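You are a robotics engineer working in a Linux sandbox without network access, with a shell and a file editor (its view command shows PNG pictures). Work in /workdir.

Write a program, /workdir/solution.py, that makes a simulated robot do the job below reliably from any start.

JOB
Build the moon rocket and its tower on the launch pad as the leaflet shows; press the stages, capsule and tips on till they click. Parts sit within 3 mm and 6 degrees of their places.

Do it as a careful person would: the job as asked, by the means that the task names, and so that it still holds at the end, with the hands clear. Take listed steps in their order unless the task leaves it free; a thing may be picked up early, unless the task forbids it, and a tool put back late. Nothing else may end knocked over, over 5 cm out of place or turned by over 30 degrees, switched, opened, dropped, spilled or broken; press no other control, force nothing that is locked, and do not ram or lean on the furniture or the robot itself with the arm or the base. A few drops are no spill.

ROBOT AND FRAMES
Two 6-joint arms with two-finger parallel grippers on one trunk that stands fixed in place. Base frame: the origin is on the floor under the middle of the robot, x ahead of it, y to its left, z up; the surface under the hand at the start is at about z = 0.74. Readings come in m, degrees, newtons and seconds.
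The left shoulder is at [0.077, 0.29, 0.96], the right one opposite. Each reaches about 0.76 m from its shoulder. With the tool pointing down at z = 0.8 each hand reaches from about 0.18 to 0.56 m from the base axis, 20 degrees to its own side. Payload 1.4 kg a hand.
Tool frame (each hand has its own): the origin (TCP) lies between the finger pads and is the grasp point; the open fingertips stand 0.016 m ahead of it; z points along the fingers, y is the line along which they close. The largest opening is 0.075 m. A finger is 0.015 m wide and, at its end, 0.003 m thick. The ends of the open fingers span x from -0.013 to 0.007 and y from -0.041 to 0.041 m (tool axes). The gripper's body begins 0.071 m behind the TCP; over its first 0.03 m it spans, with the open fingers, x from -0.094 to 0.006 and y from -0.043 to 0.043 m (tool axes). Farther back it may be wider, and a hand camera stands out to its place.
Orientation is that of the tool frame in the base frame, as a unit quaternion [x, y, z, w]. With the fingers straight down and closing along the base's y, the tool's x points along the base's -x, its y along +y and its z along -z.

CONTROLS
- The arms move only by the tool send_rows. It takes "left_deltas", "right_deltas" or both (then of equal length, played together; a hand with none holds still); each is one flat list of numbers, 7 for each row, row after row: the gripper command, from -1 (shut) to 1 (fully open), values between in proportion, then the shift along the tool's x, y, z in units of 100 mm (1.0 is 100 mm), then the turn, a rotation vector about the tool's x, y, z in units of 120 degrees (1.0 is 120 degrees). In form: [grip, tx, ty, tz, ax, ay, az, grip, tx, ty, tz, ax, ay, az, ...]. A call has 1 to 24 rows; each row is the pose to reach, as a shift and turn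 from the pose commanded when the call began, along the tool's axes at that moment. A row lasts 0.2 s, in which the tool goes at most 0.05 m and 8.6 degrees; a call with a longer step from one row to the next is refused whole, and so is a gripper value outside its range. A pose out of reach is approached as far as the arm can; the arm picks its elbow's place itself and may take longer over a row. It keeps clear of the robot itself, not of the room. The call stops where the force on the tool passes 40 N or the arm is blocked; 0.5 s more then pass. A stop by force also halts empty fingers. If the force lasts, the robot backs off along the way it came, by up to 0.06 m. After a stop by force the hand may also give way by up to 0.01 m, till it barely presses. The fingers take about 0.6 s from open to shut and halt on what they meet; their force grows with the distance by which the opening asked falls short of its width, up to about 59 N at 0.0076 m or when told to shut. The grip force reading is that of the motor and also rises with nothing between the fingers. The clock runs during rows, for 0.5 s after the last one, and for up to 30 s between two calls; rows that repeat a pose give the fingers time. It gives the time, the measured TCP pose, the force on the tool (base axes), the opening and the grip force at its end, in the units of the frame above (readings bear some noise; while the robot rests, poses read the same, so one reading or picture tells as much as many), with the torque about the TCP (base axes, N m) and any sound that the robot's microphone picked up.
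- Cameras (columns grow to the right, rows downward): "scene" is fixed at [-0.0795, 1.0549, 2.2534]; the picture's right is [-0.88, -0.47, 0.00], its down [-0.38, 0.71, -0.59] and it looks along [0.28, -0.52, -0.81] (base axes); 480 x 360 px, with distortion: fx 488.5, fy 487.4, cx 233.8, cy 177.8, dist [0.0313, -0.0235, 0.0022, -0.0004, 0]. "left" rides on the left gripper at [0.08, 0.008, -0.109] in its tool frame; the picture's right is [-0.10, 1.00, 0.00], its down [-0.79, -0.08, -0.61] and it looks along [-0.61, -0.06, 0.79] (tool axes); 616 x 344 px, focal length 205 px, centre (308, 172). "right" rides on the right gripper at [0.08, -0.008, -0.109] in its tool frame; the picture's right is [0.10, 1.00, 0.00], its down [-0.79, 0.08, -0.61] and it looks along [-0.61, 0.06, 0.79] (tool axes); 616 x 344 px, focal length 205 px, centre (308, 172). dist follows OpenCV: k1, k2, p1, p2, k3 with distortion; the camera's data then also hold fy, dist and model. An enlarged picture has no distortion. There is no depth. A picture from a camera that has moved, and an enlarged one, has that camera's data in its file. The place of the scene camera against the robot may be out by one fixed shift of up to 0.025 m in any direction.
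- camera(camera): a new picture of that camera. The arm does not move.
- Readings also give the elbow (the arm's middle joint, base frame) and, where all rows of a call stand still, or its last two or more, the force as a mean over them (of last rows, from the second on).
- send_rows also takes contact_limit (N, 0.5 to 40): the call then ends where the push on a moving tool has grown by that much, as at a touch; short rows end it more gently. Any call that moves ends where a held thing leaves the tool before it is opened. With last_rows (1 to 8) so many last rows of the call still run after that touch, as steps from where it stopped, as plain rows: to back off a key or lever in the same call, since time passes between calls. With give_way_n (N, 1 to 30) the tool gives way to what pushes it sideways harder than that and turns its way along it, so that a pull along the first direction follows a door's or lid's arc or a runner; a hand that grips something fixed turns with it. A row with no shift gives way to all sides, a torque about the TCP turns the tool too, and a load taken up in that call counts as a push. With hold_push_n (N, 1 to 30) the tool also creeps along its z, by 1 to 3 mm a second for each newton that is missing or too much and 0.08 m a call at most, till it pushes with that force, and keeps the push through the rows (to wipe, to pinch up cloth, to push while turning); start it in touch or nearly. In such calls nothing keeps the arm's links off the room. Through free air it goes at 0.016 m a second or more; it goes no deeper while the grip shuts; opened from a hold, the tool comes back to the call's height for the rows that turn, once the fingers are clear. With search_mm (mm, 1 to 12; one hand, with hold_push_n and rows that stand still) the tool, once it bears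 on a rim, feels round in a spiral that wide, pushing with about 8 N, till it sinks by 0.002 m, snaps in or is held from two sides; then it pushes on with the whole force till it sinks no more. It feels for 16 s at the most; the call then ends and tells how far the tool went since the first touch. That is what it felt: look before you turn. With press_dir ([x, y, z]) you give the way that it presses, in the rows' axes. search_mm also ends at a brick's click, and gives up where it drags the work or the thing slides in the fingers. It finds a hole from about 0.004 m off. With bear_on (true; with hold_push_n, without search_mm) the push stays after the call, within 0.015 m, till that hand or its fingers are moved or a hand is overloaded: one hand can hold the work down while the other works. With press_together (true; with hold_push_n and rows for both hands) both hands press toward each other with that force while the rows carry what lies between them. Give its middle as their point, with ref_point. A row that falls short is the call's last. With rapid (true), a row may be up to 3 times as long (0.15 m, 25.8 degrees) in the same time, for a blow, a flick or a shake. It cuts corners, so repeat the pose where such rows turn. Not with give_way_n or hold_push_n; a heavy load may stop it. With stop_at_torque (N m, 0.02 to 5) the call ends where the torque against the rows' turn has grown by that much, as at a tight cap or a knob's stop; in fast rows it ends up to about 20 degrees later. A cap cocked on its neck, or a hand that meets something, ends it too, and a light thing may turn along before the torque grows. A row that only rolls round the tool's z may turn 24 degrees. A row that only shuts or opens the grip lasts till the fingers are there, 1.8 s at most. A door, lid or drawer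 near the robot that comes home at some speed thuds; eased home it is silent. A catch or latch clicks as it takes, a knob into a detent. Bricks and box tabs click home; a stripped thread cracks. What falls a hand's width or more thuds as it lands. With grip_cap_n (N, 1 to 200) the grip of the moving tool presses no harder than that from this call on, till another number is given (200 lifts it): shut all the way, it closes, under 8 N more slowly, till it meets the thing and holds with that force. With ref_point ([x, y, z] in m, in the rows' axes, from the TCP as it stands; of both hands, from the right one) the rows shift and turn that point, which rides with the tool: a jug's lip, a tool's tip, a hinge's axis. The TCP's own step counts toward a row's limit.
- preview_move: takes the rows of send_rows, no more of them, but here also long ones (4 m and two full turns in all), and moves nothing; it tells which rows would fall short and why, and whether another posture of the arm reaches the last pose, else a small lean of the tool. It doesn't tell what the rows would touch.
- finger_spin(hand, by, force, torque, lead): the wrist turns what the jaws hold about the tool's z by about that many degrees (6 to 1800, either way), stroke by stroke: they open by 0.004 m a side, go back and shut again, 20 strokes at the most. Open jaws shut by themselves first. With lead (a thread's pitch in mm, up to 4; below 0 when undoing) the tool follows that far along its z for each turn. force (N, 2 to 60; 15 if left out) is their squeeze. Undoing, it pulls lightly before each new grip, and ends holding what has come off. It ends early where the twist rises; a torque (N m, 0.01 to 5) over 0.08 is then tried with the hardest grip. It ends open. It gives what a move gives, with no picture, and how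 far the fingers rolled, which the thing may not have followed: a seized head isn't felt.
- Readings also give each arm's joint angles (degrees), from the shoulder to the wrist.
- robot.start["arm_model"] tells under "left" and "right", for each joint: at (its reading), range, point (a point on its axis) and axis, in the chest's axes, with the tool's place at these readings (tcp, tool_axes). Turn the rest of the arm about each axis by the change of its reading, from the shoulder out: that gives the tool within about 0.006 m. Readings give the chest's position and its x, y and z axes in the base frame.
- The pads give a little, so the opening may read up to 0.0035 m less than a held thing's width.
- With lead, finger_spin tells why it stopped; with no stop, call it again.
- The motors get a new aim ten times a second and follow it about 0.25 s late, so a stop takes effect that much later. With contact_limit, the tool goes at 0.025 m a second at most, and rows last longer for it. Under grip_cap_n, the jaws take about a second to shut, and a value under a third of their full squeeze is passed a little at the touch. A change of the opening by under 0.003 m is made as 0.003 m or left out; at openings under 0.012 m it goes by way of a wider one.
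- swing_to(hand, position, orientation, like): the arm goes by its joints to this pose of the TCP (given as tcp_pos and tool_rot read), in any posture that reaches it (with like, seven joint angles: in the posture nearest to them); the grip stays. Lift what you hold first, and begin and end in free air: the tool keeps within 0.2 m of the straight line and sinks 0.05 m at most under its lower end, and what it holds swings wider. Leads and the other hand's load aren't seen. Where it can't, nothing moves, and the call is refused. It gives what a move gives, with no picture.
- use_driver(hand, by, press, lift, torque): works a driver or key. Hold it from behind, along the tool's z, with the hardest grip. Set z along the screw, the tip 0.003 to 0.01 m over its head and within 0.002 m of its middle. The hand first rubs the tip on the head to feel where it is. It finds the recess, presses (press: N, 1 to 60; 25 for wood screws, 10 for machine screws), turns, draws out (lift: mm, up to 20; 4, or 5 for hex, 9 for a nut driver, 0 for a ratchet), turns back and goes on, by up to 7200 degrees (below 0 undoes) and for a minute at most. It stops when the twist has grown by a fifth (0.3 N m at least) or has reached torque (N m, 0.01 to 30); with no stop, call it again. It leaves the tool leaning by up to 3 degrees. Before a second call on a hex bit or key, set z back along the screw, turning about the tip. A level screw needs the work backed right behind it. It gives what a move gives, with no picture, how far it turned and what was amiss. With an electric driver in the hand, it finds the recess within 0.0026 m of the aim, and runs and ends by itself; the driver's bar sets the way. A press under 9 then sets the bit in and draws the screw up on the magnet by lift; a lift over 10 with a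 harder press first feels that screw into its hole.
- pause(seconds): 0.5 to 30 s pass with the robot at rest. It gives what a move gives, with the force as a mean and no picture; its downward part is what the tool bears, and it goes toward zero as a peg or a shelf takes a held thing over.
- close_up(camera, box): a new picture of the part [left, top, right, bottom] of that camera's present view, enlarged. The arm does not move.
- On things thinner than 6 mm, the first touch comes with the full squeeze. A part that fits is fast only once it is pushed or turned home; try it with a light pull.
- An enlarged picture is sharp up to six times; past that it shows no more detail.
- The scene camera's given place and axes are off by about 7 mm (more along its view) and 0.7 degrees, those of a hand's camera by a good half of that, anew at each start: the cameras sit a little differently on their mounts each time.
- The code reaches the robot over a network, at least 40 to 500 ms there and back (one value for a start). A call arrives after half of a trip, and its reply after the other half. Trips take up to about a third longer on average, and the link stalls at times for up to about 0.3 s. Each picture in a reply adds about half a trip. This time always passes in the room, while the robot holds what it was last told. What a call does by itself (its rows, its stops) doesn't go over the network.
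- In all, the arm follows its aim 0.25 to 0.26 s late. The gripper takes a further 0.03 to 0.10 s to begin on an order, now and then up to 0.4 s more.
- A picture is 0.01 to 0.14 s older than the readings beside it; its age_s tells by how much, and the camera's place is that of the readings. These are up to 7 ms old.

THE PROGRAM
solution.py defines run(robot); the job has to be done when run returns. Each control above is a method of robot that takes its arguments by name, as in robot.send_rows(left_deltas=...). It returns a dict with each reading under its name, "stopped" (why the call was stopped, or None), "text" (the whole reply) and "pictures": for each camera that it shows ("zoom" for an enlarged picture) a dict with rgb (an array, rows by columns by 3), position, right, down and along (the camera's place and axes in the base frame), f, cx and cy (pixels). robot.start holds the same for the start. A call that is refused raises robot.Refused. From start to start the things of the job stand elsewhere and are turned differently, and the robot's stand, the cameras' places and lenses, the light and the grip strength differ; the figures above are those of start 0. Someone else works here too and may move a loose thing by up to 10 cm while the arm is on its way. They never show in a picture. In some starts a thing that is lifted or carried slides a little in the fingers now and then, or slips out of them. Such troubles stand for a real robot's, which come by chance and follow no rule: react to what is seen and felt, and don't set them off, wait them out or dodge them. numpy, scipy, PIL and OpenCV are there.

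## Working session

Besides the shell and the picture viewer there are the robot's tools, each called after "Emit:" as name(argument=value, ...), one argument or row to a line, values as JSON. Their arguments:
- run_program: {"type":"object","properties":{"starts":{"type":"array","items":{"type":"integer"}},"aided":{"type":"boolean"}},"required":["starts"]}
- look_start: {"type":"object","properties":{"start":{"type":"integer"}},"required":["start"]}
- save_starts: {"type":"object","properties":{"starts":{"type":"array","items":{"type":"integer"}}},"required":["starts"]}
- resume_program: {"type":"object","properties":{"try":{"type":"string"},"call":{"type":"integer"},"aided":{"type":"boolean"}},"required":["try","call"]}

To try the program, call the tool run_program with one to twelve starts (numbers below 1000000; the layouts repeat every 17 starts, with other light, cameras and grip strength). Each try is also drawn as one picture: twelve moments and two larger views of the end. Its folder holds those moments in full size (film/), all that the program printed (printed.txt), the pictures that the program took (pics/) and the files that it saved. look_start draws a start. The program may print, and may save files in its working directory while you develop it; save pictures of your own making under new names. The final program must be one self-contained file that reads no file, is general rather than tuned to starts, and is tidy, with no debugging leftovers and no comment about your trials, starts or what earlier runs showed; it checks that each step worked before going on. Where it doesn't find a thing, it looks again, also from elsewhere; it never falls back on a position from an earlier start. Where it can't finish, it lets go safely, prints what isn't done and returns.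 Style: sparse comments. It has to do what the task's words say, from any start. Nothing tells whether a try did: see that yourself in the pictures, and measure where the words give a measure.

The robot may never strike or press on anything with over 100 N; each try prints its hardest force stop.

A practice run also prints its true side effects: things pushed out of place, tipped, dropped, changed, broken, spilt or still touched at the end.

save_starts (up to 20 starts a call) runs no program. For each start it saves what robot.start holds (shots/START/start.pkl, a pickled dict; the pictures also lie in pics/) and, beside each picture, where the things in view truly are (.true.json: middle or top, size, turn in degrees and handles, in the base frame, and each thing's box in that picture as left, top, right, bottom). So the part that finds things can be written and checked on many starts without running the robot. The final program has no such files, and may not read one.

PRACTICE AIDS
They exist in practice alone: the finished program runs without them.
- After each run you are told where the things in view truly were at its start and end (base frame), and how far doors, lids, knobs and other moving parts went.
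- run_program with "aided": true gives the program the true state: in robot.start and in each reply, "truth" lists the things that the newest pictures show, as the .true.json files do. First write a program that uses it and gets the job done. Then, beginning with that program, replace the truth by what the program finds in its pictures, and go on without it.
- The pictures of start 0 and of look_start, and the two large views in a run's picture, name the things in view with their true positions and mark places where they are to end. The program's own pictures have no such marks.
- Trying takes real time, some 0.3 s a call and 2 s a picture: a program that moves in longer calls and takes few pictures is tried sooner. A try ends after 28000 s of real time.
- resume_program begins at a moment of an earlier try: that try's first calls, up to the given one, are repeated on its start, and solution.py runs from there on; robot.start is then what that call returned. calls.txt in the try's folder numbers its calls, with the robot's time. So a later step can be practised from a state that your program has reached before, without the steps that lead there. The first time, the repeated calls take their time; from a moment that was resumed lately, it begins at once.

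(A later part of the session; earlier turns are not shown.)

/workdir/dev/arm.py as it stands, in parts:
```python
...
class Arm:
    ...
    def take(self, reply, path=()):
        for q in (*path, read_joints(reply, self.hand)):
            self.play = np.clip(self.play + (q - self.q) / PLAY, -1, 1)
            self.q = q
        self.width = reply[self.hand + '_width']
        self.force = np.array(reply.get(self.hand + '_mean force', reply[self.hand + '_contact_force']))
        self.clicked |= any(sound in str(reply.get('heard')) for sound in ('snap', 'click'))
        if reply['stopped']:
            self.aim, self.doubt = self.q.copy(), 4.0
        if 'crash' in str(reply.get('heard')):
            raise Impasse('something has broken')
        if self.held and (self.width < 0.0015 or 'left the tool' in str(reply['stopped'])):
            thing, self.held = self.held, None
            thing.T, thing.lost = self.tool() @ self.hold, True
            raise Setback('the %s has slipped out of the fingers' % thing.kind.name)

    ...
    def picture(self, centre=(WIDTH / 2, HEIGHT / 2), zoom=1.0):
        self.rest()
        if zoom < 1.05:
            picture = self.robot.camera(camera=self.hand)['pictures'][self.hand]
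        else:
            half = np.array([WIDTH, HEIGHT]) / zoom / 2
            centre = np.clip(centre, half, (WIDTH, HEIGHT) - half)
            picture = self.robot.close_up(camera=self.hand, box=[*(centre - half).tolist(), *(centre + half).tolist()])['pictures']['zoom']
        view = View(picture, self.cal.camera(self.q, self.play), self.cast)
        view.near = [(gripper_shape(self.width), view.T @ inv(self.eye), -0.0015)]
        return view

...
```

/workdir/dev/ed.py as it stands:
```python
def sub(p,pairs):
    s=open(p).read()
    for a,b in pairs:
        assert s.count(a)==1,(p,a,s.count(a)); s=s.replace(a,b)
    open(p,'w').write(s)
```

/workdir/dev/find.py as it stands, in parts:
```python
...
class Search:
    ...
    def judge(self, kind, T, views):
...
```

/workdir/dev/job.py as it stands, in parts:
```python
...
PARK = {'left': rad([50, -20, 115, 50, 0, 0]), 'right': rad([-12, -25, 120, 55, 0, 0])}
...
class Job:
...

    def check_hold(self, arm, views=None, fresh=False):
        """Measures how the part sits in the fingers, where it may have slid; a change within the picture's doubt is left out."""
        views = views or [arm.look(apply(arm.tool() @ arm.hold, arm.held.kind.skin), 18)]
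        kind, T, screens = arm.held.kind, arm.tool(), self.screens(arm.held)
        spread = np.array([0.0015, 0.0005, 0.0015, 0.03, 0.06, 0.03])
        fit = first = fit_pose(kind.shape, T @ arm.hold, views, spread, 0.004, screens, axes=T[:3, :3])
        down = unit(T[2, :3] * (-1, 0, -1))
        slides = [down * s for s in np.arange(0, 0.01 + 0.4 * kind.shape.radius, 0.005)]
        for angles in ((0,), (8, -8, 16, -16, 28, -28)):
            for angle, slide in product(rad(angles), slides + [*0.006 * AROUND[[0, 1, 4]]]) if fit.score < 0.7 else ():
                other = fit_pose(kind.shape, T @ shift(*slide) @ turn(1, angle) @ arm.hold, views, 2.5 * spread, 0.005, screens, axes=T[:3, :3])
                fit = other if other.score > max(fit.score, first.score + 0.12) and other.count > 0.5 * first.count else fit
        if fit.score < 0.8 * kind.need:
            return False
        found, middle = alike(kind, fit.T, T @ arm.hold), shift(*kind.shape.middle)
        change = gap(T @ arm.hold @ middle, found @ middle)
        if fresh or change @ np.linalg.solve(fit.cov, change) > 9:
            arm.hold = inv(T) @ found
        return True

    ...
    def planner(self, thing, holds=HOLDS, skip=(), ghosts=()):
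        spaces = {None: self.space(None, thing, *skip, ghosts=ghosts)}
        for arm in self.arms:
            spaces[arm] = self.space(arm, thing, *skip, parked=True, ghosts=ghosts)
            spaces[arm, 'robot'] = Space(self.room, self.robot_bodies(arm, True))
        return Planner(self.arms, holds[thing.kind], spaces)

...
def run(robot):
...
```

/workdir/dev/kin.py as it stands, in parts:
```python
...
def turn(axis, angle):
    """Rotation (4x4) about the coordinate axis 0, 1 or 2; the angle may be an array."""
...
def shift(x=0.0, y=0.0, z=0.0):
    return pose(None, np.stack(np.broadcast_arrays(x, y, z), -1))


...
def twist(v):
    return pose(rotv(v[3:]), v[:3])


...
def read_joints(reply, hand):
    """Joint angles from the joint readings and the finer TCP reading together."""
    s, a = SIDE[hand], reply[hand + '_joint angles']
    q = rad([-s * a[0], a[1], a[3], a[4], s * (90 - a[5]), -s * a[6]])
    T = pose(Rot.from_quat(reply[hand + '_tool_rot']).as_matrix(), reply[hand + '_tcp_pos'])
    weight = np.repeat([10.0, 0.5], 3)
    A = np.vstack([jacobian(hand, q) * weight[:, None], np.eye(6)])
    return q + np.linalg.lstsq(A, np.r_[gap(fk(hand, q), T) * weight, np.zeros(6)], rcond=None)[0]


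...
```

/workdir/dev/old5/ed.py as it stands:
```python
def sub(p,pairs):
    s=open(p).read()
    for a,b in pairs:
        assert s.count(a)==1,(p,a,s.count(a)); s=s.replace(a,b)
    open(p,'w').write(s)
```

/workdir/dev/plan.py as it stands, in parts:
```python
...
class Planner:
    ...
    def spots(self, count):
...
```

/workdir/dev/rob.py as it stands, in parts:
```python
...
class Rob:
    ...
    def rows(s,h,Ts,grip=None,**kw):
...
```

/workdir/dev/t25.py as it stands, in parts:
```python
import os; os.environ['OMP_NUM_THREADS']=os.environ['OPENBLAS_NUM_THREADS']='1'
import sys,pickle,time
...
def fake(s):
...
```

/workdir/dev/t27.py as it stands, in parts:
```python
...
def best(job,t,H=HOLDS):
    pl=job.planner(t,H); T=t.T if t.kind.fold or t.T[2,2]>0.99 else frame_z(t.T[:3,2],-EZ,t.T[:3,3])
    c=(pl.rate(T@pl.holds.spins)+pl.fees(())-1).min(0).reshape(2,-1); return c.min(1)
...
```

Emit:
run_program(
  starts=[38,42,32,33,51,44],
  aided=true,
)

```text
start 38: the program ran to its end; ended at 90 s after 75 calls; force stops 0; side effects: none; picture: runs/038_start38/film.png
truly, at the start (base frame, m): launch pad middle [0.412, 0.013, 0.764], turned -12.0 degrees; tail unit middle [0.594, 0.13, 0.772], turned 108.0 degrees; tail fin middle [0.376, 0.251, 0.775], turned -90.0 degrees; short booster pair middle [0.321, 0.2, 0.816], turned 174.0 degrees; tail fin middle [0.376, 0.326, 0.775], turned -90.0 degrees; short booster pair middle [0.596, 0.272, 0.816], turned 177.0 degrees; booster yoke middle [0.315, -0.165, 0.755], turned 128.0 degrees; launch tower middle [0.569, -0.183, 0.833], turned -90.0 degrees; first stage middle [0.473, 0.342, 0.77], turned 157.0 degrees; red booster tip middle [0.454, -0.224, 0.759], turned -50.0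 degrees; red booster tip middle [0.421, -0.406, 0.759], turned -43.0 degrees; red booster tip middle [0.621, -0.296, 0.759], turned 38.0 degrees; red booster tip middle [0.356, -0.399, 0.759], turned 172.0 degrees; second stage middle [0.586, 0.009, 0.768], turned -66.0 degrees; crew capsule middle [0.293, -0.408, 0.761], turned 125.0 degrees; nose spike middle [0.322, -0.356, 0.755], turned 169.0 degrees
truly, at the end (base frame, m): launch pad middle [0.412, 0.013, 0.764], turned -12.0 degrees; tail unit middle [0.594, 0.13, 0.772], turned 108.0 degrees; tail fin middle [0.376, 0.251, 0.775], turned -90.0 degrees; short booster pair middle [0.321, 0.2, 0.816], turned 174.0 degrees; tail fin middle [0.376, 0.326, 0.775], turned -90.0 degrees; short booster pair middle [0.596, 0.272, 0.816], turned 177.0 degrees; booster yoke middle [0.315, -0.165, 0.755], turned 128.0 degrees; launch tower middle [0.569, -0.183, 0.833], turned -90.0 degrees; first stage middle [0.473, 0.342, 0.77], turned 157.0 degrees; red booster tip middle [0.454, -0.224, 0.759], turned -50.0 degrees; red booster tip middle [0.421, -0.406, 0.759], turned -43.0 degrees; red booster tip middle [0.621, -0.296, 0.759], turned 38.0 degrees; red booster tip middle [0.356, -0.399, 0.759], turned 172.0 degrees; second stage middle [0.586, 0.009, 0.768], turned -66.0 degrees; crew capsule middle [0.293, -0.408, 0.761], turned 125.0 degrees; nose spike middle [0.322, -0.356, 0.755], turned 169.0 degrees
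filter(None, [self.settle(kind, poses)])
                          ~~~~~~~~~~~^^^^^^^^^^^^^
  File "/workdir/dev/find.py", line 230, in settle
    again = [best.T] + [middle @ turn(2, np.pi) @ inv(middle) @ best.T] * (best.T[2, 2] < 0.9)
                       ~~~~~~~~~~~~~~~~~~~~~~~~~~~~~~~~~~~~~~~~~~~~~~~~~^~~~~~~~~~~~~~~~~~~~~~
TypeError: can't multiply sequence by non-int of type 'numpy.bool'

start 42: the program ran to its end; ended at 90 s after 77 calls; force stops 0; side effects: none; picture: runs/038_start42/film.png
truly, at the start (base frame, m): launch pad middle [0.484, 0.076, 0.764], turned -3.0 degrees; tail unit middle [0.601, 0.202, 0.772], turned -107.0 degrees; tail fin middle [0.372, 0.31, 0.775], turned -90.0 degrees; short booster pair middle [0.331, 0.105, 0.816], turned 34.0 degrees; tail fin middle [0.372, 0.385, 0.775], turned -90.0 degrees; short booster pair middle [0.576, 0.416, 0.816], turned -114.0 degrees; booster yoke middle [0.315, -0.104, 0.755], turned -56.0 degrees; launch tower middle [0.562, -0.125, 0.833], turned -90.0 degrees; first stage middle [0.362, 0.462, 0.768], turned 92.0 degrees; red booster tip middle [0.425, -0.318, 0.759], turned -35.0 degrees; red booster tip middle [0.464, -0.331, 0.759], turned -131.0 degrees; red booster tip middle [0.268, 0.001, 0.751], turned -166.0 degrees; red booster tip middle [0.613, -0.044, 0.759], turned -119.0 degrees; second stage middle [0.335, -0.29, 0.768], turned -78.0 degrees; crew capsule middle [0.559, -0.242, 0.765], turned 42.0 degrees; nose spike middle [0.517, -0.05, 0.755], turned -14.0 degrees
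truly, at the end (base frame, m): launch pad middle [0.484, 0.076, 0.764], turned -3.0 degrees; tail unit middle [0.601, 0.202, 0.772], turned -107.0 degrees; tail fin middle [0.372, 0.31, 0.775], turned -90.0 degrees; short booster pair middle [0.331, 0.105, 0.816], turned 34.0 degrees; tail fin middle [0.372, 0.385, 0.775], turned -90.0 degrees; short booster pair middle [0.576, 0.416, 0.816], turned -114.0 degrees; booster yoke middle [0.315, -0.104, 0.755], turned -56.0 degrees; launch tower middle [0.562, -0.125, 0.833], turned -90.0 degrees; first stage middle [0.362, 0.462, 0.768], turned 92.0 degrees; red booster tip middle [0.425, -0.318, 0.759], turned -35.0 degrees; red booster tip middle [0.464, -0.331, 0.759], turned -131.0 degrees; red booster tip middle [0.268, 0.001, 0.751], turned -166.0 degrees; red booster tip middle [0.613, -0.044, 0.759], turned -119.0 degrees; second stage middle [0.335, -0.29, 0.768], turned -78.0 degrees; crew capsule middle [0.559, -0.242, 0.765], turned 42.0 degrees; nose spike middle [0.517, -0.05, 0.755], turned -14.0 degrees
filter(None, [self.settle(kind, poses)])
                          ~~~~~~~~~~~^^^^^^^^^^^^^
  File "/workdir/dev/find.py", line 230, in settle
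    again = [best.T] + [middle @ turn(2, np.pi) @ inv(middle) @ best.T] * (best.T[2, 2] < 0.9)
                       ~~~~~~~~~~~~~~~~~~~~~~~~~~~~~~~~~~~~~~~~~~~~~~~~~^~~~~~~~~~~~~~~~~~~~~~
TypeError: can't multiply sequence by non-int of type 'numpy.bool'

start 32: the program ran to its end; ended at 101 s after 75 calls; force stops 0; side effects: none; picture: runs/038_start32/film.png
truly, at the start (base frame, m): launch pad middle [0.394, 0.022, 0.764], turned 169.0 degrees; tail unit middle [0.58, 0.066, 0.772], turned 59.0 degrees; tail fin middle [0.372, 0.31, 0.775], turned -90.0 degrees; short booster pair middle [0.336, 0.26, 0.816], turned -166.0 degrees; tail fin middle [0.372, 0.385, 0.775], turned -90.0 degrees; short booster pair middle [0.555, 0.548, 0.752], turned 156.0 degrees; booster yoke middle [0.344, -0.142, 0.755], turned -48.0 degrees; launch tower middle [0.562, -0.125, 0.833], turned -90.0 degrees; first stage middle [0.488, 0.299, 0.77], turned 79.0 degrees; red booster tip middle [0.493, -0.319, 0.759], turned -98.0 degrees; red booster tip middle [0.611, -0.193, 0.759], turned 14.0 degrees; red booster tip middle [0.511, -0.113, 0.759], turned 122.0 degrees; red booster tip middle [0.315, -0.249, 0.759], turned -14.0 degrees; second stage middle [0.586, 0.148, 0.768], turned 30.0 degrees; crew capsule middle [0.602, -0.25, 0.765], turned 18.0 degrees; nose spike middle [0.509, -0.362, 0.747], turned -41.0 degrees
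truly, at the end (base frame, m): launch pad middle [0.394, 0.022, 0.764], turned 169.0 degrees; tail unit middle [0.58, 0.066, 0.772], turned 59.0 degrees; tail fin middle [0.372, 0.31, 0.775], turned -90.0 degrees; short booster pair middle [0.336, 0.26, 0.816], turned -166.0 degrees; tail fin middle [0.372, 0.385, 0.775], turned -90.0 degrees; short booster pair middle [0.555, 0.548, 0.752], turned 156.0 degrees; booster yoke middle [0.344, -0.142, 0.755], turned -48.0 degrees; launch tower middle [0.562, -0.125, 0.833], turned -90.0 degrees; first stage middle [0.488, 0.299, 0.77], turned 79.0 degrees; red booster tip middle [0.493, -0.319, 0.759], turned -98.0 degrees; red booster tip middle [0.611, -0.193, 0.759], turned 14.0 degrees; red booster tip middle [0.511, -0.113, 0.759], turned 122.0 degrees; red booster tip middle [0.315, -0.249, 0.759], turned -14.0 degrees; second stage middle [0.586, 0.148, 0.768], turned 30.0 degrees; crew capsule middle [0.602, -0.25, 0.765], turned 18.0 degrees; nose spike middle [0.509, -0.362, 0.747], turned -41.0 degrees
filter(None, [self.settle(kind, poses)])
                          ~~~~~~~~~~~^^^^^^^^^^^^^
  File "/workdir/dev/find.py", line 230, in settle
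    again = [best.T] + [middle @ turn(2, np.pi) @ inv(middle) @ best.T] * (best.T[2, 2] < 0.9)
                       ~~~~~~~~~~~~~~~~~~~~~~~~~~~~~~~~~~~~~~~~~~~~~~~~~^~~~~~~~~~~~~~~~~~~~~~
TypeError: can't multiply sequence by non-int of type 'numpy.bool'

start 33: the program ran to its end; ended at 78 s after 75 calls; force stops 0; side effects: none; picture: runs/038_start33/film.png
truly, at the start (base frame, m): launch pad middle [0.547, 0.084, 0.764], turned -143.0 degrees; tail unit middle [0.656, 0.251, 0.772], turned -92.0 degrees; tail fin middle [0.422, 0.31, 0.775], turned -90.0 degrees; short booster pair middle [0.375, 0.143, 0.816], turned -55.0 degrees; tail fin middle [0.422, 0.385, 0.775], turned -90.0 degrees; short booster pair middle [0.644, 0.386, 0.816], turned -35.0 degrees; booster yoke middle [0.344, -0.11, 0.754], turned -99.0 degrees; launch tower middle [0.612, -0.125, 0.833], turned -90.0 degrees; first stage middle [0.496, 0.313, 0.77], turned 162.0 degrees; red booster tip middle [0.368, 0.007, 0.759], turned -174.0 degrees; red booster tip middle [0.44, -0.186, 0.759], turned -58.0 degrees; red booster tip middle [0.538, -0.302, 0.759], turned 1.0 degrees; red booster tip middle [0.401, -0.235, 0.759], turned -149.0 degrees; second stage middle [0.622, -0.206, 0.768], turned -8.0 degrees; crew capsule middle [0.558, -0.365, 0.761], turned 113.0 degrees; nose spike middle [0.555, -0.238, 0.755], turned 5.0 degrees
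truly, at the end (base frame, m): launch pad middle [0.547, 0.084, 0.764], turned -143.0 degrees; tail unit middle [0.656, 0.251, 0.772], turned -92.0 degrees; tail fin middle [0.422, 0.31, 0.775], turned -90.0 degrees; short booster pair middle [0.375, 0.143, 0.816], turned -55.0 degrees; tail fin middle [0.422, 0.385, 0.775], turned -90.0 degrees; short booster pair middle [0.644, 0.386, 0.816], turned -35.0 degrees; booster yoke middle [0.344, -0.11, 0.754], turned -99.0 degrees; launch tower middle [0.612, -0.125, 0.833], turned -90.0 degrees; first stage middle [0.496, 0.313, 0.77], turned 162.0 degrees; red booster tip middle [0.368, 0.007, 0.759], turned -174.0 degrees; red booster tip middle [0.44, -0.186, 0.759], turned -58.0 degrees; red booster tip middle [0.538, -0.302, 0.759], turned 1.0 degrees; red booster tip middle [0.401, -0.235, 0.759], turned -149.0 degrees; second stage middle [0.622, -0.206, 0.768], turned -8.0 degrees; crew capsule middle [0.558, -0.365, 0.761], turned 113.0 degrees; nose spike middle [0.555, -0.238, 0.755], turned 5.0 degrees
filter(None, [self.settle(kind, poses)])
                          ~~~~~~~~~~~^^^^^^^^^^^^^
  File "/workdir/dev/find.py", line 230, in settle
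    again = [best.T] + [middle @ turn(2, np.pi) @ inv(middle) @ best.T] * (best.T[2, 2] < 0.9)
                       ~~~~~~~~~~~~~~~~~~~~~~~~~~~~~~~~~~~~~~~~~~~~~~~~~^~~~~~~~~~~~~~~~~~~~~~
TypeError: can't multiply sequence by non-int of type 'numpy.bool'

start 51: the program ran to its end; ended at 79 s after 77 calls; force stops 0; side effects: none; picture: runs/038_start51/film.png
truly, at the start (base frame, m): launch pad middle [0.565, 0.186, 0.764], turned 5.0 degrees; tail unit middle [0.343, 0.381, 0.772], turned -170.0 degrees; tail fin middle [0.406, 0.377, 0.775], turned -88.0 degrees; short booster pair middle [0.386, 0.156, 0.816], turned -35.0 degrees; tail fin middle [0.404, 0.452, 0.775], turned -87.0 degrees; short booster pair middle [0.598, 0.411, 0.816], turned -99.0 degrees; booster yoke middle [0.372, -0.157, 0.755], turned -66.0 degrees; launch tower middle [0.609, -0.052, 0.833], turned -88.0 degrees; first stage middle [0.36, 0.505, 0.77], turned -134.0 degrees; red booster tip middle [0.34, -0.307, 0.751], turned -85.0 degrees; red booster tip middle [0.642, -0.12, 0.759], turned -95.0 degrees; red booster tip middle [0.659, 0.011, 0.759], turned -23.0 degrees; red booster tip middle [0.457, -0.273, 0.759], turned 168.0 degrees; second stage middle [0.657, -0.186, 0.768], turned -68.0 degrees; crew capsule middle [0.52, -0.119, 0.765], turned 49.0 degrees; nose spike middle [0.521, -0.032, 0.755], turned -18.0 degrees
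truly, at the end (base frame, m): launch pad middle [0.565, 0.186, 0.764], turned 5.0 degrees; tail unit middle [0.343, 0.381, 0.772], turned -170.0 degrees; tail fin middle [0.406, 0.377, 0.775], turned -88.0 degrees; short booster pair middle [0.386, 0.156, 0.816], turned -35.0 degrees; tail fin middle [0.404, 0.452, 0.775], turned -87.0 degrees; short booster pair middle [0.598, 0.411, 0.816], turned -99.0 degrees; booster yoke middle [0.372, -0.157, 0.755], turned -66.0 degrees; launch tower middle [0.609, -0.052, 0.833], turned -88.0 degrees; first stage middle [0.36, 0.505, 0.77], turned -134.0 degrees; red booster tip middle [0.34, -0.307, 0.751], turned -85.0 degrees; red booster tip middle [0.642, -0.12, 0.759], turned -95.0 degrees; red booster tip middle [0.659, 0.011, 0.759], turned -23.0 degrees; red booster tip middle [0.457, -0.273, 0.759], turned 168.0 degrees; second stage middle [0.657, -0.186, 0.768], turned -68.0 degrees; crew capsule middle [0.52, -0.119, 0.765], turned 49.0 degrees; nose spike middle [0.521, -0.032, 0.755], turned -18.0 degrees
filter(None, [self.settle(kind, poses)])
                          ~~~~~~~~~~~^^^^^^^^^^^^^
  File "/workdir/dev/find.py", line 230, in settle
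    again = [best.T] + [middle @ turn(2, np.pi) @ inv(middle) @ best.T] * (best.T[2, 2] < 0.9)
                       ~~~~~~~~~~~~~~~~~~~~~~~~~~~~~~~~~~~~~~~~~~~~~~~~~^~~~~~~~~~~~~~~~~~~~~~
TypeError: can't multiply sequence by non-int of type 'numpy.bool'

start 44: the program ran to its end; ended at 71 s after 76 calls; force stops 0; side effects: none; picture: runs/038_start44/film.png
truly, at the start (base frame, m): launch pad middle [0.402, 0.106, 0.764], turned -13.0 degrees; tail unit middle [0.282, 0.392, 0.769], turned 9.0 degrees; tail fin middle [0.366, 0.358, 0.775], turned -89.0 degrees; short booster pair middle [0.56, 0.287, 0.816], turned 80.0 degrees; tail fin middle [0.365, 0.433, 0.775], turned -89.0 degrees; short booster pair middle [0.589, 0.403, 0.816], turned -89.0 degrees; booster yoke middle [0.425, -0.088, 0.755], turned -101.0 degrees; launch tower middle [0.559, -0.075, 0.833], turned -89.0 degrees; first stage middle [0.478, 0.481, 0.77], turned 93.0 degrees; red booster tip middle [0.305, -0.066, 0.759], turned 173.0 degrees; red booster tip middle [0.358, -0.279, 0.759], turned 141.0 degrees; red booster tip middle [0.55, -0.285, 0.759], turned -103.0 degrees; red booster tip middle [0.5, -0.117, 0.759], turned -64.0 degrees; second stage middle [0.592, 0.168, 0.768], turned -116.0 degrees; crew capsule middle [0.586, -0.197, 0.765], turned -5.0 degrees; nose spike middle [0.56, 0.017, 0.755], turned 134.0 degrees
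truly, at the end (base frame, m): launch pad middle [0.402, 0.106, 0.764], turned -13.0 degrees; tail unit middle [0.282, 0.392, 0.769], turned 9.0 degrees; tail fin middle [0.366, 0.358, 0.775], turned -89.0 degrees; short booster pair middle [0.56, 0.287, 0.816], turned 80.0 degrees; tail fin middle [0.365, 0.433, 0.775], turned -89.0 degrees; short booster pair middle [0.589, 0.403, 0.816], turned -89.0 degrees; booster yoke middle [0.425, -0.088, 0.755], turned -101.0 degrees; launch tower middle [0.559, -0.075, 0.833], turned -89.0 degrees; first stage middle [0.478, 0.481, 0.77], turned 93.0 degrees; red booster tip middle [0.305, -0.066, 0.759], turned 173.0 degrees; red booster tip middle [0.358, -0.279, 0.759], turned 141.0 degrees; red booster tip middle [0.55, -0.285, 0.759], turned -103.0 degrees; red booster tip middle [0.5, -0.117, 0.759], turned -64.0 degrees; second stage middle [0.592, 0.168, 0.768], turned -116.0 degrees; crew capsule middle [0.586, -0.197, 0.765], turned -5.0 degrees; nose spike middle [0.56, 0.017, 0.755], turned 134.0 degrees
filter(None, [self.settle(kind, poses)])
                          ~~~~~~~~~~~^^^^^^^^^^^^^
  File "/workdir/dev/find.py", line 230, in settle
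    again = [best.T] + [middle @ turn(2, np.pi) @ inv(middle) @ best.T] * (best.T[2, 2] < 0.9)
                       ~~~~~~~~~~~~~~~~~~~~~~~~~~~~~~~~~~~~~~~~~~~~~~~~~^~~~~~~~~~~~~~~~~~~~~~
TypeError: can't multiply sequence by non-int of type 'numpy.bool'
```

```bash
cd /workdir/dev; python3 - <<'E'
from ed import sub
sub('find.py',[("""        again = [best.T] + [middle @ turn(2, np.pi) @ inv(middle) @ best.T] * (best.T[2, 2] < 0.9)
        return max(best, *(self.judge(kind, T, views) for T in again), key=lambda f: f.margin)
""","""        again = middle @ turn(2, [0, np.pi] if best.T[2, 2] < 0.9 else [0]) @ inv(middle) @ best.T
        return max(best, *(self.judge(kind, T, views) for T in again), key=lambda f: f.margin)
""")])
E
grep -l "tmp/fd" *.py; cat $(grep -l "dump.*tmp/fd" *.py | head -1) | head -50; ls /tmp/*.pkl | head -50 | tr '\n' ' '
```

```text
t25.py
t3.py
t5.py
t6.py
t7.py
t8.py
t9.py
from t4 import *
def check(found,tr):
    A=np.eye(4)
    for rep in range(3):
        pairs=[(apply(f.T,k.shape.middle),min([c for kk,c,t in tr if kk is k],key=lambda c:norm(apply(A,c)-apply(f.T,k.shape.middle)))) for k,f in found]
        a,b=(np.array(x) for x in zip(*pairs)); ok=norm(a-apply(A,b),axis=1)<(0.04,0.015,0.006)[rep]; a,b=a[ok],b[ok]
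        za,zb=((x-x.mean(0))@[1,1j,0] for x in (a,b)); A=shift(*a.mean(0)[:2])@turn(2,np.angle((za*zb.conj()).sum()))@shift(*-b.mean(0)[:2])
    txt=''
    for k,f in found:
        m=apply(f.T,k.shape.middle); d,t=min([(norm(apply(A,c)-m),t) for kk,c,t in tr if kk is k],key=lambda x:x[0]); dt=deg(np.arccos(f.T[2,2]))-t['tilt']
        if d>0.003 or abs(dt)>4 or f.margin<0.1: txt+=' [%s m%.2f d%.0f tilt %.0f/%d]'%(k.name,f.margin,d*1000,t['tilt']+dt,t['tilt'])
    miss=list(KIT)
    for k,f in found: miss.remove(k)
    return txt+' MISSING %s'%[k.name for k in miss]*bool(miss),A
if __name__=='__main__':
  for s in map(int,sys.argv[1:]):
    vs,R,cals,eyes=pickle.load(open(f'/tmp/rm{s}.pkl','rb')); R.leaflet=[]; R.find_leaflet(vs); tr=truth(s,R); t0=time.time()
    found=Search(R,vs,(0,-1),(1,1)).find(KIT); txt,A=check(found,tr)
    print(s,'%.0fs'%(time.time()-t0),txt,flush=True)
    pickle.dump(([(k.name,f.T) for k,f in found],R,cals,eyes),open(f'/tmp/fd{s}.pkl','wb'))
/tmp/fd0.pkl /tmp/fd1.pkl /tmp/fd10.pkl /tmp/fd11.pkl /tmp/fd12.pkl /tmp/fd13.pkl /tmp/fd14.pkl /tmp/fd15.pkl /tmp/fd16.pkl /tmp/fd2.pkl /tmp/fd3.pkl /tmp/fd4.pkl /tmp/fd5.pkl /tmp/fd6.pkl /tmp/fd7.pkl /tmp/fd8.pkl /tmp/fd9.pkl /tmp/rm0.pkl /tmp/rm1.pkl /tmp/rm10.pkl /tmp/rm11.pkl /tmp/rm12.pkl /tmp/rm13.pkl /tmp/rm14.pkl /tmp/rm15.pkl /tmp/rm16.pkl /tmp/rm2.pkl /tmp/rm3.pkl /tmp/rm4.pkl /tmp/rm5.pkl /tmp/rm6.pkl /tmp/rm7.pkl /tmp/rm8.pkl /tmp/rm9.pkl /tmp/sv0.pkl /tmp/sv1.pkl /tmp/sv10.pkl /tmp/sv11.pkl /tmp/sv12.pkl /tmp/sv13.pkl /tmp/sv14.pkl /tmp/sv15.pkl /tmp/sv16.pkl /tmp/sv2.pkl /tmp/sv3.pkl /tmp/sv4.pkl /tmp/sv5.pkl /tmp/sv6.pkl /tmp/sv7.pkl /tmp/sv8.pkl 
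```

```bash
cd /workdir/dev; cat > smoke.py <<'E'
"""Offline smoke test: ideal kinematics, vision replaced by the prior, random failures."""
import os; os.environ['OMP_NUM_THREADS']=os.environ['OPENBLAS_NUM_THREADS']='1'
import sys,time,traceback
import job as J, arm as A
from job import *
from t25 import fake
rng=np.random.default_rng(int(sys.argv[2]) if len(sys.argv)>2 else 0); BAD=float(sys.argv[3]) if len(sys.argv)>3 else 0.01
class Robot:
    class Refused(Exception): pass
    def __init__(s): s.q={h:PARK[h].copy() for h in BASE}; s.T={h:fk(h,s.q[h]) for h in BASE}; s.w={h:OPEN for h in BASE}; s.thick=0.02; s.n=0; s.heard=None; s.start=s.reply()
    def reply(s,stopped=None):
        r={'stopped':stopped,'heard':s.heard}; s.heard=None; s.n+=1
        for h in BASE:
            q=deg(s.q[h]); k=SIDE[h]; T=fk(h,s.q[h])
            r.update({h+'_joint angles':[-k*q[0],q[1],0,q[2],q[3],90-k*q[4],-k*q[5]],h+'_tool_rot':Rot.from_matrix(T[:3,:3]).as_quat(),h+'_tcp_pos':T[:3,3],h+'_width':s.w[h],h+'_contact_force':[0,0,0]})
        return r
    def send_rows(s,**k):
        h='left' if 'left_deltas' in k else 'right'; rows=np.reshape(k[h+'_deltas'],(-1,7)); assert np.isfinite(rows).all() and len(rows)<=24
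        r=rows[-1]; s.T[h]=s.T[h]@twist(np.r_[r[1:4]*0.1,rad(r[4:]*120)])
        if rng.random()<BAD/5: s.T[h]=s.T[h]@turn(1,0.05)
        q=ik(h,s.T[h]); q=q-np.where(q>s.q[h],DRAG[1],DRAG[0])*np.minimum(1,np.abs(q-s.q[h])/0.02)
        if np.isfinite(q).all(): s.q[h]=q
        o=(r[0]+1)/2*OPEN; s.w[h]=o if o>0 else s.thick
        if rng.random()<BAD/10: s.thick=0
        if rng.random()<BAD/5: s.T[h]=fk(h,s.q[h]); return s.reply('blocked')
        return s.reply()
    def pause(s,**k): return s.reply()
    def camera(s,camera,**k):
        p=dict(rgb=np.zeros((344,616,3),np.uint8),f=205,cx=308,cy=172); s.n+=1; return {'pictures':{camera:p,'zoom':p}}
    close_up=camera
def fit(shape,T,*a,**k): return Fit(T,0.1 if rng.random()<BAD or fit.blind else 0.8,200,np.eye(6)*1e-6)
fit.blind=False
J.fit_pose=J.fit_round=fit; A.grid_pose=lambda *a:None
robot=Robot(); src=fake(int(sys.argv[1]))
def survey(job):
    job.room,job.things,job.pad=src.room,src.things,src.pad
    for a,b in zip(job.arms,src.arms): a.cal,a.eye=b.cal,b.eye
def search(job,*a):
    for t in job.things:
        if t.lost:
            t.lost=False
            if t is not job.pad: t.T=shift(*job.planner(t).spots(1)[0])@t.kind.rests[-1 if t.kind is not SECOND else 1]
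    return []
Job.survey,Job.search=survey,search
def wrap_(cls,name,f):
    g=getattr(cls,name)
    def h(*a,**k): f(*a,**k); return g(*a,**k)
    setattr(cls,name,h)
wrap_(Job,'pick',lambda job,t,m:setattr(robot,'thick',m.width-0.001))
wrap_(Job,'press',lambda job,arm,T,p,F,*a:setattr(robot,'heard','snap' if len(F)>1 and rng.random()<len(F)/9-BAD*10 else None))
wrap_(Job,'check_hold',lambda *a,**k:setattr(fit,'blind',rng.random()<3*BAD))
wrap_(Job,'advance',lambda *a:setattr(fit,'blind',False)); wrap_(Job,'let_go',lambda *a:setattr(fit,'blind',False))
do=Job.do
def loud(job,step):
    try: do(job,step)
    except Exception: traceback.print_exc(); raise
Job.do=loud
t0=time.time(); J.run(robot); print(robot.n,'calls %.0fs'%(time.time()-t0))
E
(python3 smoke.py 4 1 0.02 > /tmp/a.txt 2>&1 & python3 t5.py 15 7 >/tmp/b.txt 2>&1; wait); cat /tmp/a.txt /tmp/b.txt | cut -c1-170 | tail -50
```

```text
the tail unit has not stayed on; trying again
the booster tip has shifted in the fingers; trying again
the booster tip has not clicked; trying again
the booster tip has shifted in the fingers; trying again
the second stage has shifted in the fingers; trying again
the second stage has not clicked; trying again
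The rocket and its tower stand on the pad.
909 calls 97s
15 13s 
7 13s 
```

Emit:
run_program(
  starts=[38,42,32,33,51,44],
  aided=true,
)

```text
start 38: the program ran to its end; ended at 1504 s after 920 calls; force stops 0; side effects: none; picture: runs/039_start38/film.png
truly, at the start (base frame, m): launch pad middle [0.412, 0.013, 0.764], turned -12.0 degrees; tail unit middle [0.594, 0.13, 0.772], turned 108.0 degrees; tail fin middle [0.376, 0.251, 0.775], turned -90.0 degrees; short booster pair middle [0.321, 0.2, 0.816], turned 174.0 degrees; tail fin middle [0.376, 0.326, 0.775], turned -90.0 degrees; short booster pair middle [0.596, 0.272, 0.816], turned 177.0 degrees; booster yoke middle [0.315, -0.165, 0.755], turned 128.0 degrees; launch tower middle [0.569, -0.183, 0.833], turned -90.0 degrees; first stage middle [0.473, 0.342, 0.77], turned 157.0 degrees; red booster tip middle [0.454, -0.224, 0.759], turned -50.0 degrees; red booster tip middle [0.421, -0.406, 0.759], turned -43.0 degrees; red booster tip middle [0.621, -0.296, 0.759], turned 38.0 degrees; red booster tip middle [0.356, -0.399, 0.759], turned 172.0 degrees; second stage middle [0.586, 0.009, 0.768], turned -66.0 degrees; crew capsule middle [0.293, -0.408, 0.761], turned 125.0 degrees; nose spike middle [0.322, -0.356, 0.755], turned 169.0 degrees
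truly, at the end (base frame, m): launch pad middle [0.412, 0.013, 0.764], turned -12.0 degrees; tail unit middle [0.412, 0.013, 0.79], turned -12.0 degrees; tail fin middle [0.42, 0.048, 0.794], turned -13.0 degrees; short booster pair middle [0.447, 0.005, 0.834], turned 168.0 degrees; tail fin middle [0.405, -0.022, 0.794], turned 168.0 degrees; short booster pair middle [0.377, 0.02, 0.834], turned 168.0 degrees; booster yoke middle [0.412, 0.013, 0.895], turned 168.0 degrees; launch tower middle [0.498, 0.045, 0.851], turned -11.0 degrees; first stage middle [0.412, 0.013, 0.859], turned 160.0 degrees; red booster tip middle [0.373, 0.004, 0.91], turned -81.0 degrees; red booster tip middle [0.451, 0.022, 0.91], turned -139.0 degrees; red booster tip middle [0.38, 0.037, 0.91], turned 139.0 degrees; red booster tip middle [0.444, -0.011, 0.91], turned -82.0 degrees; second stage middle [0.412, 0.013, 0.93], turned -37.0 degrees; crew capsule middle [0.412, 0.013, 0.965], turned 55.0 degrees; nose spike middle [0.412, 0.013, 0.991], turned -112.0 degrees
the launch tower does not go on; trying again

start 42: the program ran to its end; ended at 1471 s after 879 calls; force stops 0; side effects: none; picture: runs/039_start42/film.png
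truly, at the start (base frame, m): launch pad middle [0.484, 0.076, 0.764], turned -3.0 degrees; tail unit middle [0.601, 0.202, 0.772], turned -107.0 degrees; tail fin middle [0.372, 0.31, 0.775], turned -90.0 degrees; short booster pair middle [0.331, 0.105, 0.816], turned 34.0 degrees; tail fin middle [0.372, 0.385, 0.775], turned -90.0 degrees; short booster pair middle [0.576, 0.416, 0.816], turned -114.0 degrees; booster yoke middle [0.315, -0.104, 0.755], turned -56.0 degrees; launch tower middle [0.562, -0.125, 0.833], turned -90.0 degrees; first stage middle [0.362, 0.462, 0.768], turned 92.0 degrees; red booster tip middle [0.425, -0.318, 0.759], turned -35.0 degrees; red booster tip middle [0.464, -0.331, 0.759], turned -131.0 degrees; red booster tip middle [0.268, 0.001, 0.751], turned -166.0 degrees; red booster tip middle [0.613, -0.044, 0.759], turned -119.0 degrees; second stage middle [0.335, -0.29, 0.768], turned -78.0 degrees; crew capsule middle [0.559, -0.242, 0.765], turned 42.0 degrees; nose spike middle [0.517, -0.05, 0.755], turned -14.0 degrees
truly, at the end (base frame, m): launch pad middle [0.484, 0.076, 0.764], turned -3.0 degrees; tail unit middle [0.484, 0.076, 0.79], turned 177.0 degrees; tail fin middle [0.485, 0.112, 0.794], turned -3.0 degrees; short booster pair middle [0.52, 0.074, 0.834], turned -2.0 degrees; tail fin middle [0.482, 0.04, 0.794], turned 179.0 degrees; short booster pair middle [0.448, 0.078, 0.834], turned 177.0 degrees; booster yoke middle [0.483, 0.076, 0.895], turned -3.0 degrees; launch tower middle [0.564, 0.123, 0.851], turned 88.0 degrees; first stage middle [0.484, 0.076, 0.859], turned 95.0 degrees; red booster tip middle [0.521, 0.091, 0.91], turned 99.0 degrees; red booster tip middle [0.519, 0.057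, 0.91], turned -1.0 degrees; red booster tip middle [0.449, 0.095, 0.91], turned -110.0 degrees; red booster tip middle [0.447, 0.061, 0.91], turned 135.0 degrees; second stage middle [0.484, 0.076, 0.93], turned 154.0 degrees; crew capsule middle [0.484, 0.076, 0.965], turned 25.0 degrees; nose spike middle [0.484, 0.076, 0.992], turned 77.0 degrees
the second stage has slipped out of the fingers; trying again

start 32: the program ran to its end; ended at 1679 s after 909 calls; force stops 0; side effects: none; picture: runs/039_start32/film.png
truly, at the start (base frame, m): launch pad middle [0.394, 0.022, 0.764], turned 169.0 degrees; tail unit middle [0.58, 0.066, 0.772], turned 59.0 degrees; tail fin middle [0.372, 0.31, 0.775], turned -90.0 degrees; short booster pair middle [0.336, 0.26, 0.816], turned -166.0 degrees; tail fin middle [0.372, 0.385, 0.775], turned -90.0 degrees; short booster pair middle [0.555, 0.548, 0.752], turned 156.0 degrees; booster yoke middle [0.344, -0.142, 0.755], turned -48.0 degrees; launch tower middle [0.562, -0.125, 0.833], turned -90.0 degrees; first stage middle [0.488, 0.299, 0.77], turned 79.0 degrees; red booster tip middle [0.493, -0.319, 0.759], turned -98.0 degrees; red booster tip middle [0.611, -0.193, 0.759], turned 14.0 degrees; red booster tip middle [0.511, -0.113, 0.759], turned 122.0 degrees; red booster tip middle [0.315, -0.249, 0.759], turned -14.0 degrees; second stage middle [0.586, 0.148, 0.768], turned 30.0 degrees; crew capsule middle [0.602, -0.25, 0.765], turned 18.0 degrees; nose spike middle [0.509, -0.362, 0.747], turned -41.0 degrees
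truly, at the end (base frame, m): launch pad middle [0.394, 0.022, 0.764], turned 170.0 degrees; tail unit middle [0.394, 0.022, 0.79], turned -10.0 degrees; tail fin middle [0.388, -0.013, 0.794], turned 170.0 degrees; short booster pair middle [0.358, 0.029, 0.834], turned 170.0 degrees; tail fin middle [0.4, 0.058, 0.794], turned -10.0 degrees; short booster pair middle [0.429, 0.016, 0.834], turned -10.0 degrees; booster yoke middle [0.394, 0.022, 0.895], turned -11.0 degrees; launch tower middle [0.309, -0.013, 0.851], turned -11.0 degrees; first stage middle [0.394, 0.022, 0.859], turned 74.0 degrees; red booster tip middle [0.355, 0.012, 0.91], turned -98.0 degrees; red booster tip middle [0.362, 0.046, 0.91], turned -157.0 degrees; red booster tip middle [0.432, 0.032, 0.91], turned 77.0 degrees; red booster tip middle [0.426, -0.001, 0.91], turned -93.0 degrees; second stage middle [0.394, 0.022, 0.93], turned -78.0 degrees; crew capsule middle [0.394, 0.022, 0.965], turned 66.0 degrees; nose spike middle [0.394, 0.022, 0.992], turned 126.0 degrees
/workdir/dev/devrun.py:76: RuntimeWarning: invalid value encountered in arccos
  tilt=lambda T:deg(np.arccos(-T[2,2]))*(1 if T[2,0]>0 else -1)

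start 33: the program ran to its end; ended at 1831 s after 1156 calls; force stops 0; side effects: none; picture: runs/039_start33/film.png
truly, at the start (base frame, m): launch pad middle [0.547, 0.084, 0.764], turned -143.0 degrees; tail unit middle [0.656, 0.251, 0.772], turned -92.0 degrees; tail fin middle [0.422, 0.31, 0.775], turned -90.0 degrees; short booster pair middle [0.375, 0.143, 0.816], turned -55.0 degrees; tail fin middle [0.422, 0.385, 0.775], turned -90.0 degrees; short booster pair middle [0.644, 0.386, 0.816], turned -35.0 degrees; booster yoke middle [0.344, -0.11, 0.754], turned -99.0 degrees; launch tower middle [0.612, -0.125, 0.833], turned -90.0 degrees; first stage middle [0.496, 0.313, 0.77], turned 162.0 degrees; red booster tip middle [0.368, 0.007, 0.759], turned -174.0 degrees; red booster tip middle [0.44, -0.186, 0.759], turned -58.0 degrees; red booster tip middle [0.538, -0.302, 0.759], turned 1.0 degrees; red booster tip middle [0.401, -0.235, 0.759], turned -149.0 degrees; second stage middle [0.622, -0.206, 0.768], turned -8.0 degrees; crew capsule middle [0.558, -0.365, 0.761], turned 113.0 degrees; nose spike middle [0.555, -0.238, 0.755], turned 5.0 degrees
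truly, at the end (base frame, m): launch pad middle [0.547, 0.084, 0.764], turned -143.0 degrees; tail unit middle [0.547, 0.084, 0.79], turned -143.0 degrees; tail fin middle [0.569, 0.055, 0.794], turned -143.0 degrees; short booster pair middle [0.519, 0.062, 0.834], turned -143.0 degrees; tail fin middle [0.525, 0.113, 0.794], turned 37.0 degrees; short booster pair middle [0.576, 0.106, 0.834], turned -143.0 degrees; booster yoke middle [0.547, 0.084, 0.895], turned 37.0 degrees; launch tower middle [0.516, -0.003, 0.851], turned -53.0 degrees; first stage middle [0.547, 0.084, 0.859], turned 120.0 degrees; red booster tip middle [0.586, 0.092, 0.91], turned -118.0 degrees; red booster tip middle [0.529, 0.049, 0.91], turned -135.0 degrees; red booster tip middle [0.508, 0.076, 0.91], turned 167.0 degrees; second stage middle [0.547, 0.084, 0.93], turned -138.0 degrees; crew capsule middle [0.547, 0.084, 0.965], turned -169.0 degrees; nose spike middle [0.547, 0.084, 0.992], turned -94.0 degrees
the booster tip has not clicked; trying again
the booster tip has not clicked; trying again
the booster tip has not clicked; trying again
the capsule has not stayed on; trying again
the spike has not stayed on; trying again
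the spike is not where it was; trying again
the spike is not where it was; trying again

start 51: the program ran to its end; ended at 1445 s after 952 calls; force stops 0; side effects: none; picture: runs/039_start51/film.png
truly, at the start (base frame, m): launch pad middle [0.565, 0.186, 0.764], turned 5.0 degrees; tail unit middle [0.343, 0.381, 0.772], turned -170.0 degrees; tail fin middle [0.406, 0.377, 0.775], turned -88.0 degrees; short booster pair middle [0.386, 0.156, 0.816], turned -35.0 degrees; tail fin middle [0.404, 0.452, 0.775], turned -87.0 degrees; short booster pair middle [0.598, 0.411, 0.816], turned -99.0 degrees; booster yoke middle [0.372, -0.157, 0.755], turned -66.0 degrees; launch tower middle [0.609, -0.052, 0.833], turned -88.0 degrees; first stage middle [0.36, 0.505, 0.77], turned -134.0 degrees; red booster tip middle [0.34, -0.307, 0.751], turned -85.0 degrees; red booster tip middle [0.642, -0.12, 0.759], turned -95.0 degrees; red booster tip middle [0.659, 0.011, 0.759], turned -23.0 degrees; red booster tip middle [0.457, -0.273, 0.759], turned 168.0 degrees; second stage middle [0.657, -0.186, 0.768], turned -68.0 degrees; crew capsule middle [0.52, -0.119, 0.765], turned 49.0 degrees; nose spike middle [0.521, -0.032, 0.755], turned -18.0 degrees
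truly, at the end (base frame, m): launch pad middle [0.565, 0.186, 0.764], turned 5.0 degrees; tail unit middle [0.565, 0.186, 0.79], turned -175.0 degrees; tail fin middle [0.562, 0.223, 0.794], turned 5.0 degrees; short booster pair middle [0.601, 0.189, 0.834], turned 5.0 degrees; tail fin middle [0.569, 0.15, 0.794], turned -174.0 degrees; short booster pair middle [0.53, 0.183, 0.834], turned -175.0 degrees; booster yoke middle [0.565, 0.186, 0.895], turned 5.0 degrees; launch tower middle [0.639, 0.243, 0.851], turned 5.0 degrees; first stage middle [0.565, 0.186, 0.859], turned 178.0 degrees; red booster tip middle [0.6, 0.206, 0.91], turned -1.0 degrees; red booster tip middle [0.528, 0.2, 0.91], turned -172.0 degrees; red booster tip middle [0.531, 0.166, 0.91], turned -142.0 degrees; red booster tip middle [0.603, 0.172, 0.91], turned -29.0 degrees; second stage middle [0.565, 0.186, 0.93], turned -18.0 degrees; crew capsule middle [0.565, 0.186, 0.965], turned 40.0 degrees; nose spike middle [0.566, 0.186, 0.992], turned -5.0 degrees

start 44: the program ran to its end; ended at 1392 s after 939 calls; force stops 0; side effects: none; picture: runs/039_start44/film.png
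truly, at the start (base frame, m): launch pad middle [0.402, 0.106, 0.764], turned -13.0 degrees; tail unit middle [0.282, 0.392, 0.769], turned 9.0 degrees; tail fin middle [0.366, 0.358, 0.775], turned -89.0 degrees; short booster pair middle [0.56, 0.287, 0.816], turned 80.0 degrees; tail fin middle [0.365, 0.433, 0.775], turned -89.0 degrees; short booster pair middle [0.589, 0.403, 0.816], turned -89.0 degrees; booster yoke middle [0.425, -0.088, 0.755], turned -101.0 degrees; launch tower middle [0.559, -0.075, 0.833], turned -89.0 degrees; first stage middle [0.478, 0.481, 0.77], turned 93.0 degrees; red booster tip middle [0.305, -0.066, 0.759], turned 173.0 degrees; red booster tip middle [0.358, -0.279, 0.759], turned 141.0 degrees; red booster tip middle [0.55, -0.285, 0.759], turned -103.0 degrees; red booster tip middle [0.5, -0.117, 0.759], turned -64.0 degrees; second stage middle [0.592, 0.168, 0.768], turned -116.0 degrees; crew capsule middle [0.586, -0.197, 0.765], turned -5.0 degrees; nose spike middle [0.56, 0.017, 0.755], turned 134.0 degrees
truly, at the end (base frame, m): launch pad middle [0.402, 0.106, 0.764], turned -13.0 degrees; tail unit middle [0.402, 0.106, 0.79], turned 167.0 degrees; tail fin middle [0.41, 0.141, 0.794], turned -13.0 degrees; short booster pair middle [0.437, 0.098, 0.834], turned -13.0 degrees; tail fin middle [0.393, 0.071, 0.794], turned 167.0 degrees; short booster pair middle [0.367, 0.114, 0.834], turned 167.0 degrees; booster yoke middle [0.402, 0.106, 0.895], turned -13.0 degrees; launch tower middle [0.56, -0.075, 0.833], turned -89.0 degrees; first stage middle [0.402, 0.106, 0.859], turned 10.0 degrees; red booster tip middle [0.363, 0.098, 0.91], turned -36.0 degrees; red booster tip middle [0.433, 0.082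, 0.91], turned -141.0 degrees; red booster tip middle [0.441, 0.115, 0.91], turned -10.0 degrees; red booster tip middle [0.371, 0.131, 0.91], turned 87.0 degrees; second stage middle [0.402, 0.106, 0.93], turned 84.0 degrees; crew capsule middle [0.403, 0.109, 0.969], turned 25.0 degrees; nose spike middle [0.56, 0.017, 0.755], turned 134.0 degrees
the booster tip is not where it was; trying again
the second stage has not stayed on; trying again
the capsule has not stayed on; trying again
y", line 51, in g
    r=f(*a,**k)
  File "/workdir/dev/job.py", line 517, in do
    self.advance(step, shunned)
    ~~~~~~~~~~~~^^^^^^^^^^^^^^^
  File "/workdir/dev/devrun.py", line 51, in g
    r=f(*a,**k)
  File "/workdir/dev/job.py", line 491, in advance
    raise Impasse('the %s is nowhere to be seen' % (PAD if self.pad.lost else step.kind).name)
arm.Impasse: the capsule is nowhere to be seen
```

```bash
cd /workdir; ls runs | tail -7 | tr '\n' ' '; for s in 44 33 38 42; do echo "== $s"; grep -E 'SETBACK|SEARCH \[|thud|stopped|AIM|\?\?' runs/039_start$s/trace.txt | cut -c1-140 | head -24; done; grep -c AIM runs/039_*/trace.txt
```

```text
038_start51 039_start32 039_start33 039_start38 039_start42 039_start44 039_start51 == 44
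 641 SETBACK the booster tip is not where it was
 663 SEARCH [('booster tip', array([333., -95., 748.]), 0)] lost []
 760 SETBACK the second stage has not stayed on
 837 SETBACK the capsule has not stayed on
 857 SEARCH [] lost ['capsule']
 857 SEARCH [] lost ['capsule']
 857 SEARCH [] lost ['capsule']
 876 SEARCH [] lost ['capsule']
 876 SEARCH [] lost ['capsule']
 876 SEARCH [] lost ['capsule']
 896 SEARCH [] lost ['capsule']
 896 SEARCH [] lost ['capsule']
 896 SEARCH [] lost ['capsule']
 915 SEARCH [] lost ['capsule']
 938 SEARCH [] lost ['capsule']
== 33
 465    !! stopped in row 4 (right hand): the arm was blocked; the commanded pose is now the measured one ['stopped in row 4 (right hand): t
 491    !! stopped in row 4 (left hand): the arm was blocked (hand on something outside); the commanded pose is now the measured one ['stopp
 494 SETBACK the booster tip has not clicked
 510    !! stopped in row 4 (left hand): the arm was blocked (hand on something outside); the commanded pose is now the measured one ['stopp
 514 SETBACK the booster tip has not clicked
 530    !! stopped in row 4 (left hand): the arm was blocked (hand on something outside); the commanded pose is now the measured one ['stopp
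 534 SETBACK the booster tip has not clicked
 552    !! stopped in row 4 (left hand): the arm was blocked (hand on something outside); the commanded pose is now the measured one ['heard
 801    !! None ['heard: thud']
 804 SETBACK the capsule has not stayed on
 824 SEARCH [('capsule', array([545., 267., 769.]), 122)] lost []
 935    !! None ['heard: thud']
 938 SETBACK the spike has not stayed on
 957 SEARCH [] lost ['spike']
 957 SEARCH [('spike', array([584.,  13., 772.]), 92)] lost []
 961 SETBACK the spike is not where it was
 984 SEARCH [] lost ['spike']
 984 SEARCH [] lost ['spike']
 984 SEARCH [] lost ['spike']
1005 SEARCH [] lost ['spike']
1005 SEARCH [] lost ['spike']
1005 SEARCH [] lost ['spike']
1024 SEARCH [('spike', array([442., 383., 756.]), 90)] lost []
1028 SETBACK the spike is not where it was
== 38
 462    !! stopped in row 1 (left hand): the held thing left the tool; the commanded pose is now the measured one ['stopped in row 1 (left h
 877 SETBACK the launch tower does not go on
== 42
 633    !! stopped in row 4 (left hand): the held thing left the tool; the commanded pose is now the measured one ['stopped in row 4 (left h
 633 SETBACK the second stage has slipped out of the fingers
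 649 AIM off right [-0.4 -0.8 -0.7 -0.  -0.3 -0.3]
 655 SEARCH [('second stage', array([435., -51., 748.]), 0)] lost []
runs/039_start32/trace.txt:0
runs/039_start33/trace.txt:0
runs/039_start38/trace.txt:0
runs/039_start42/trace.txt:1
runs/039_start44/trace.txt:0
runs/039_start51/trace.txt:1
```

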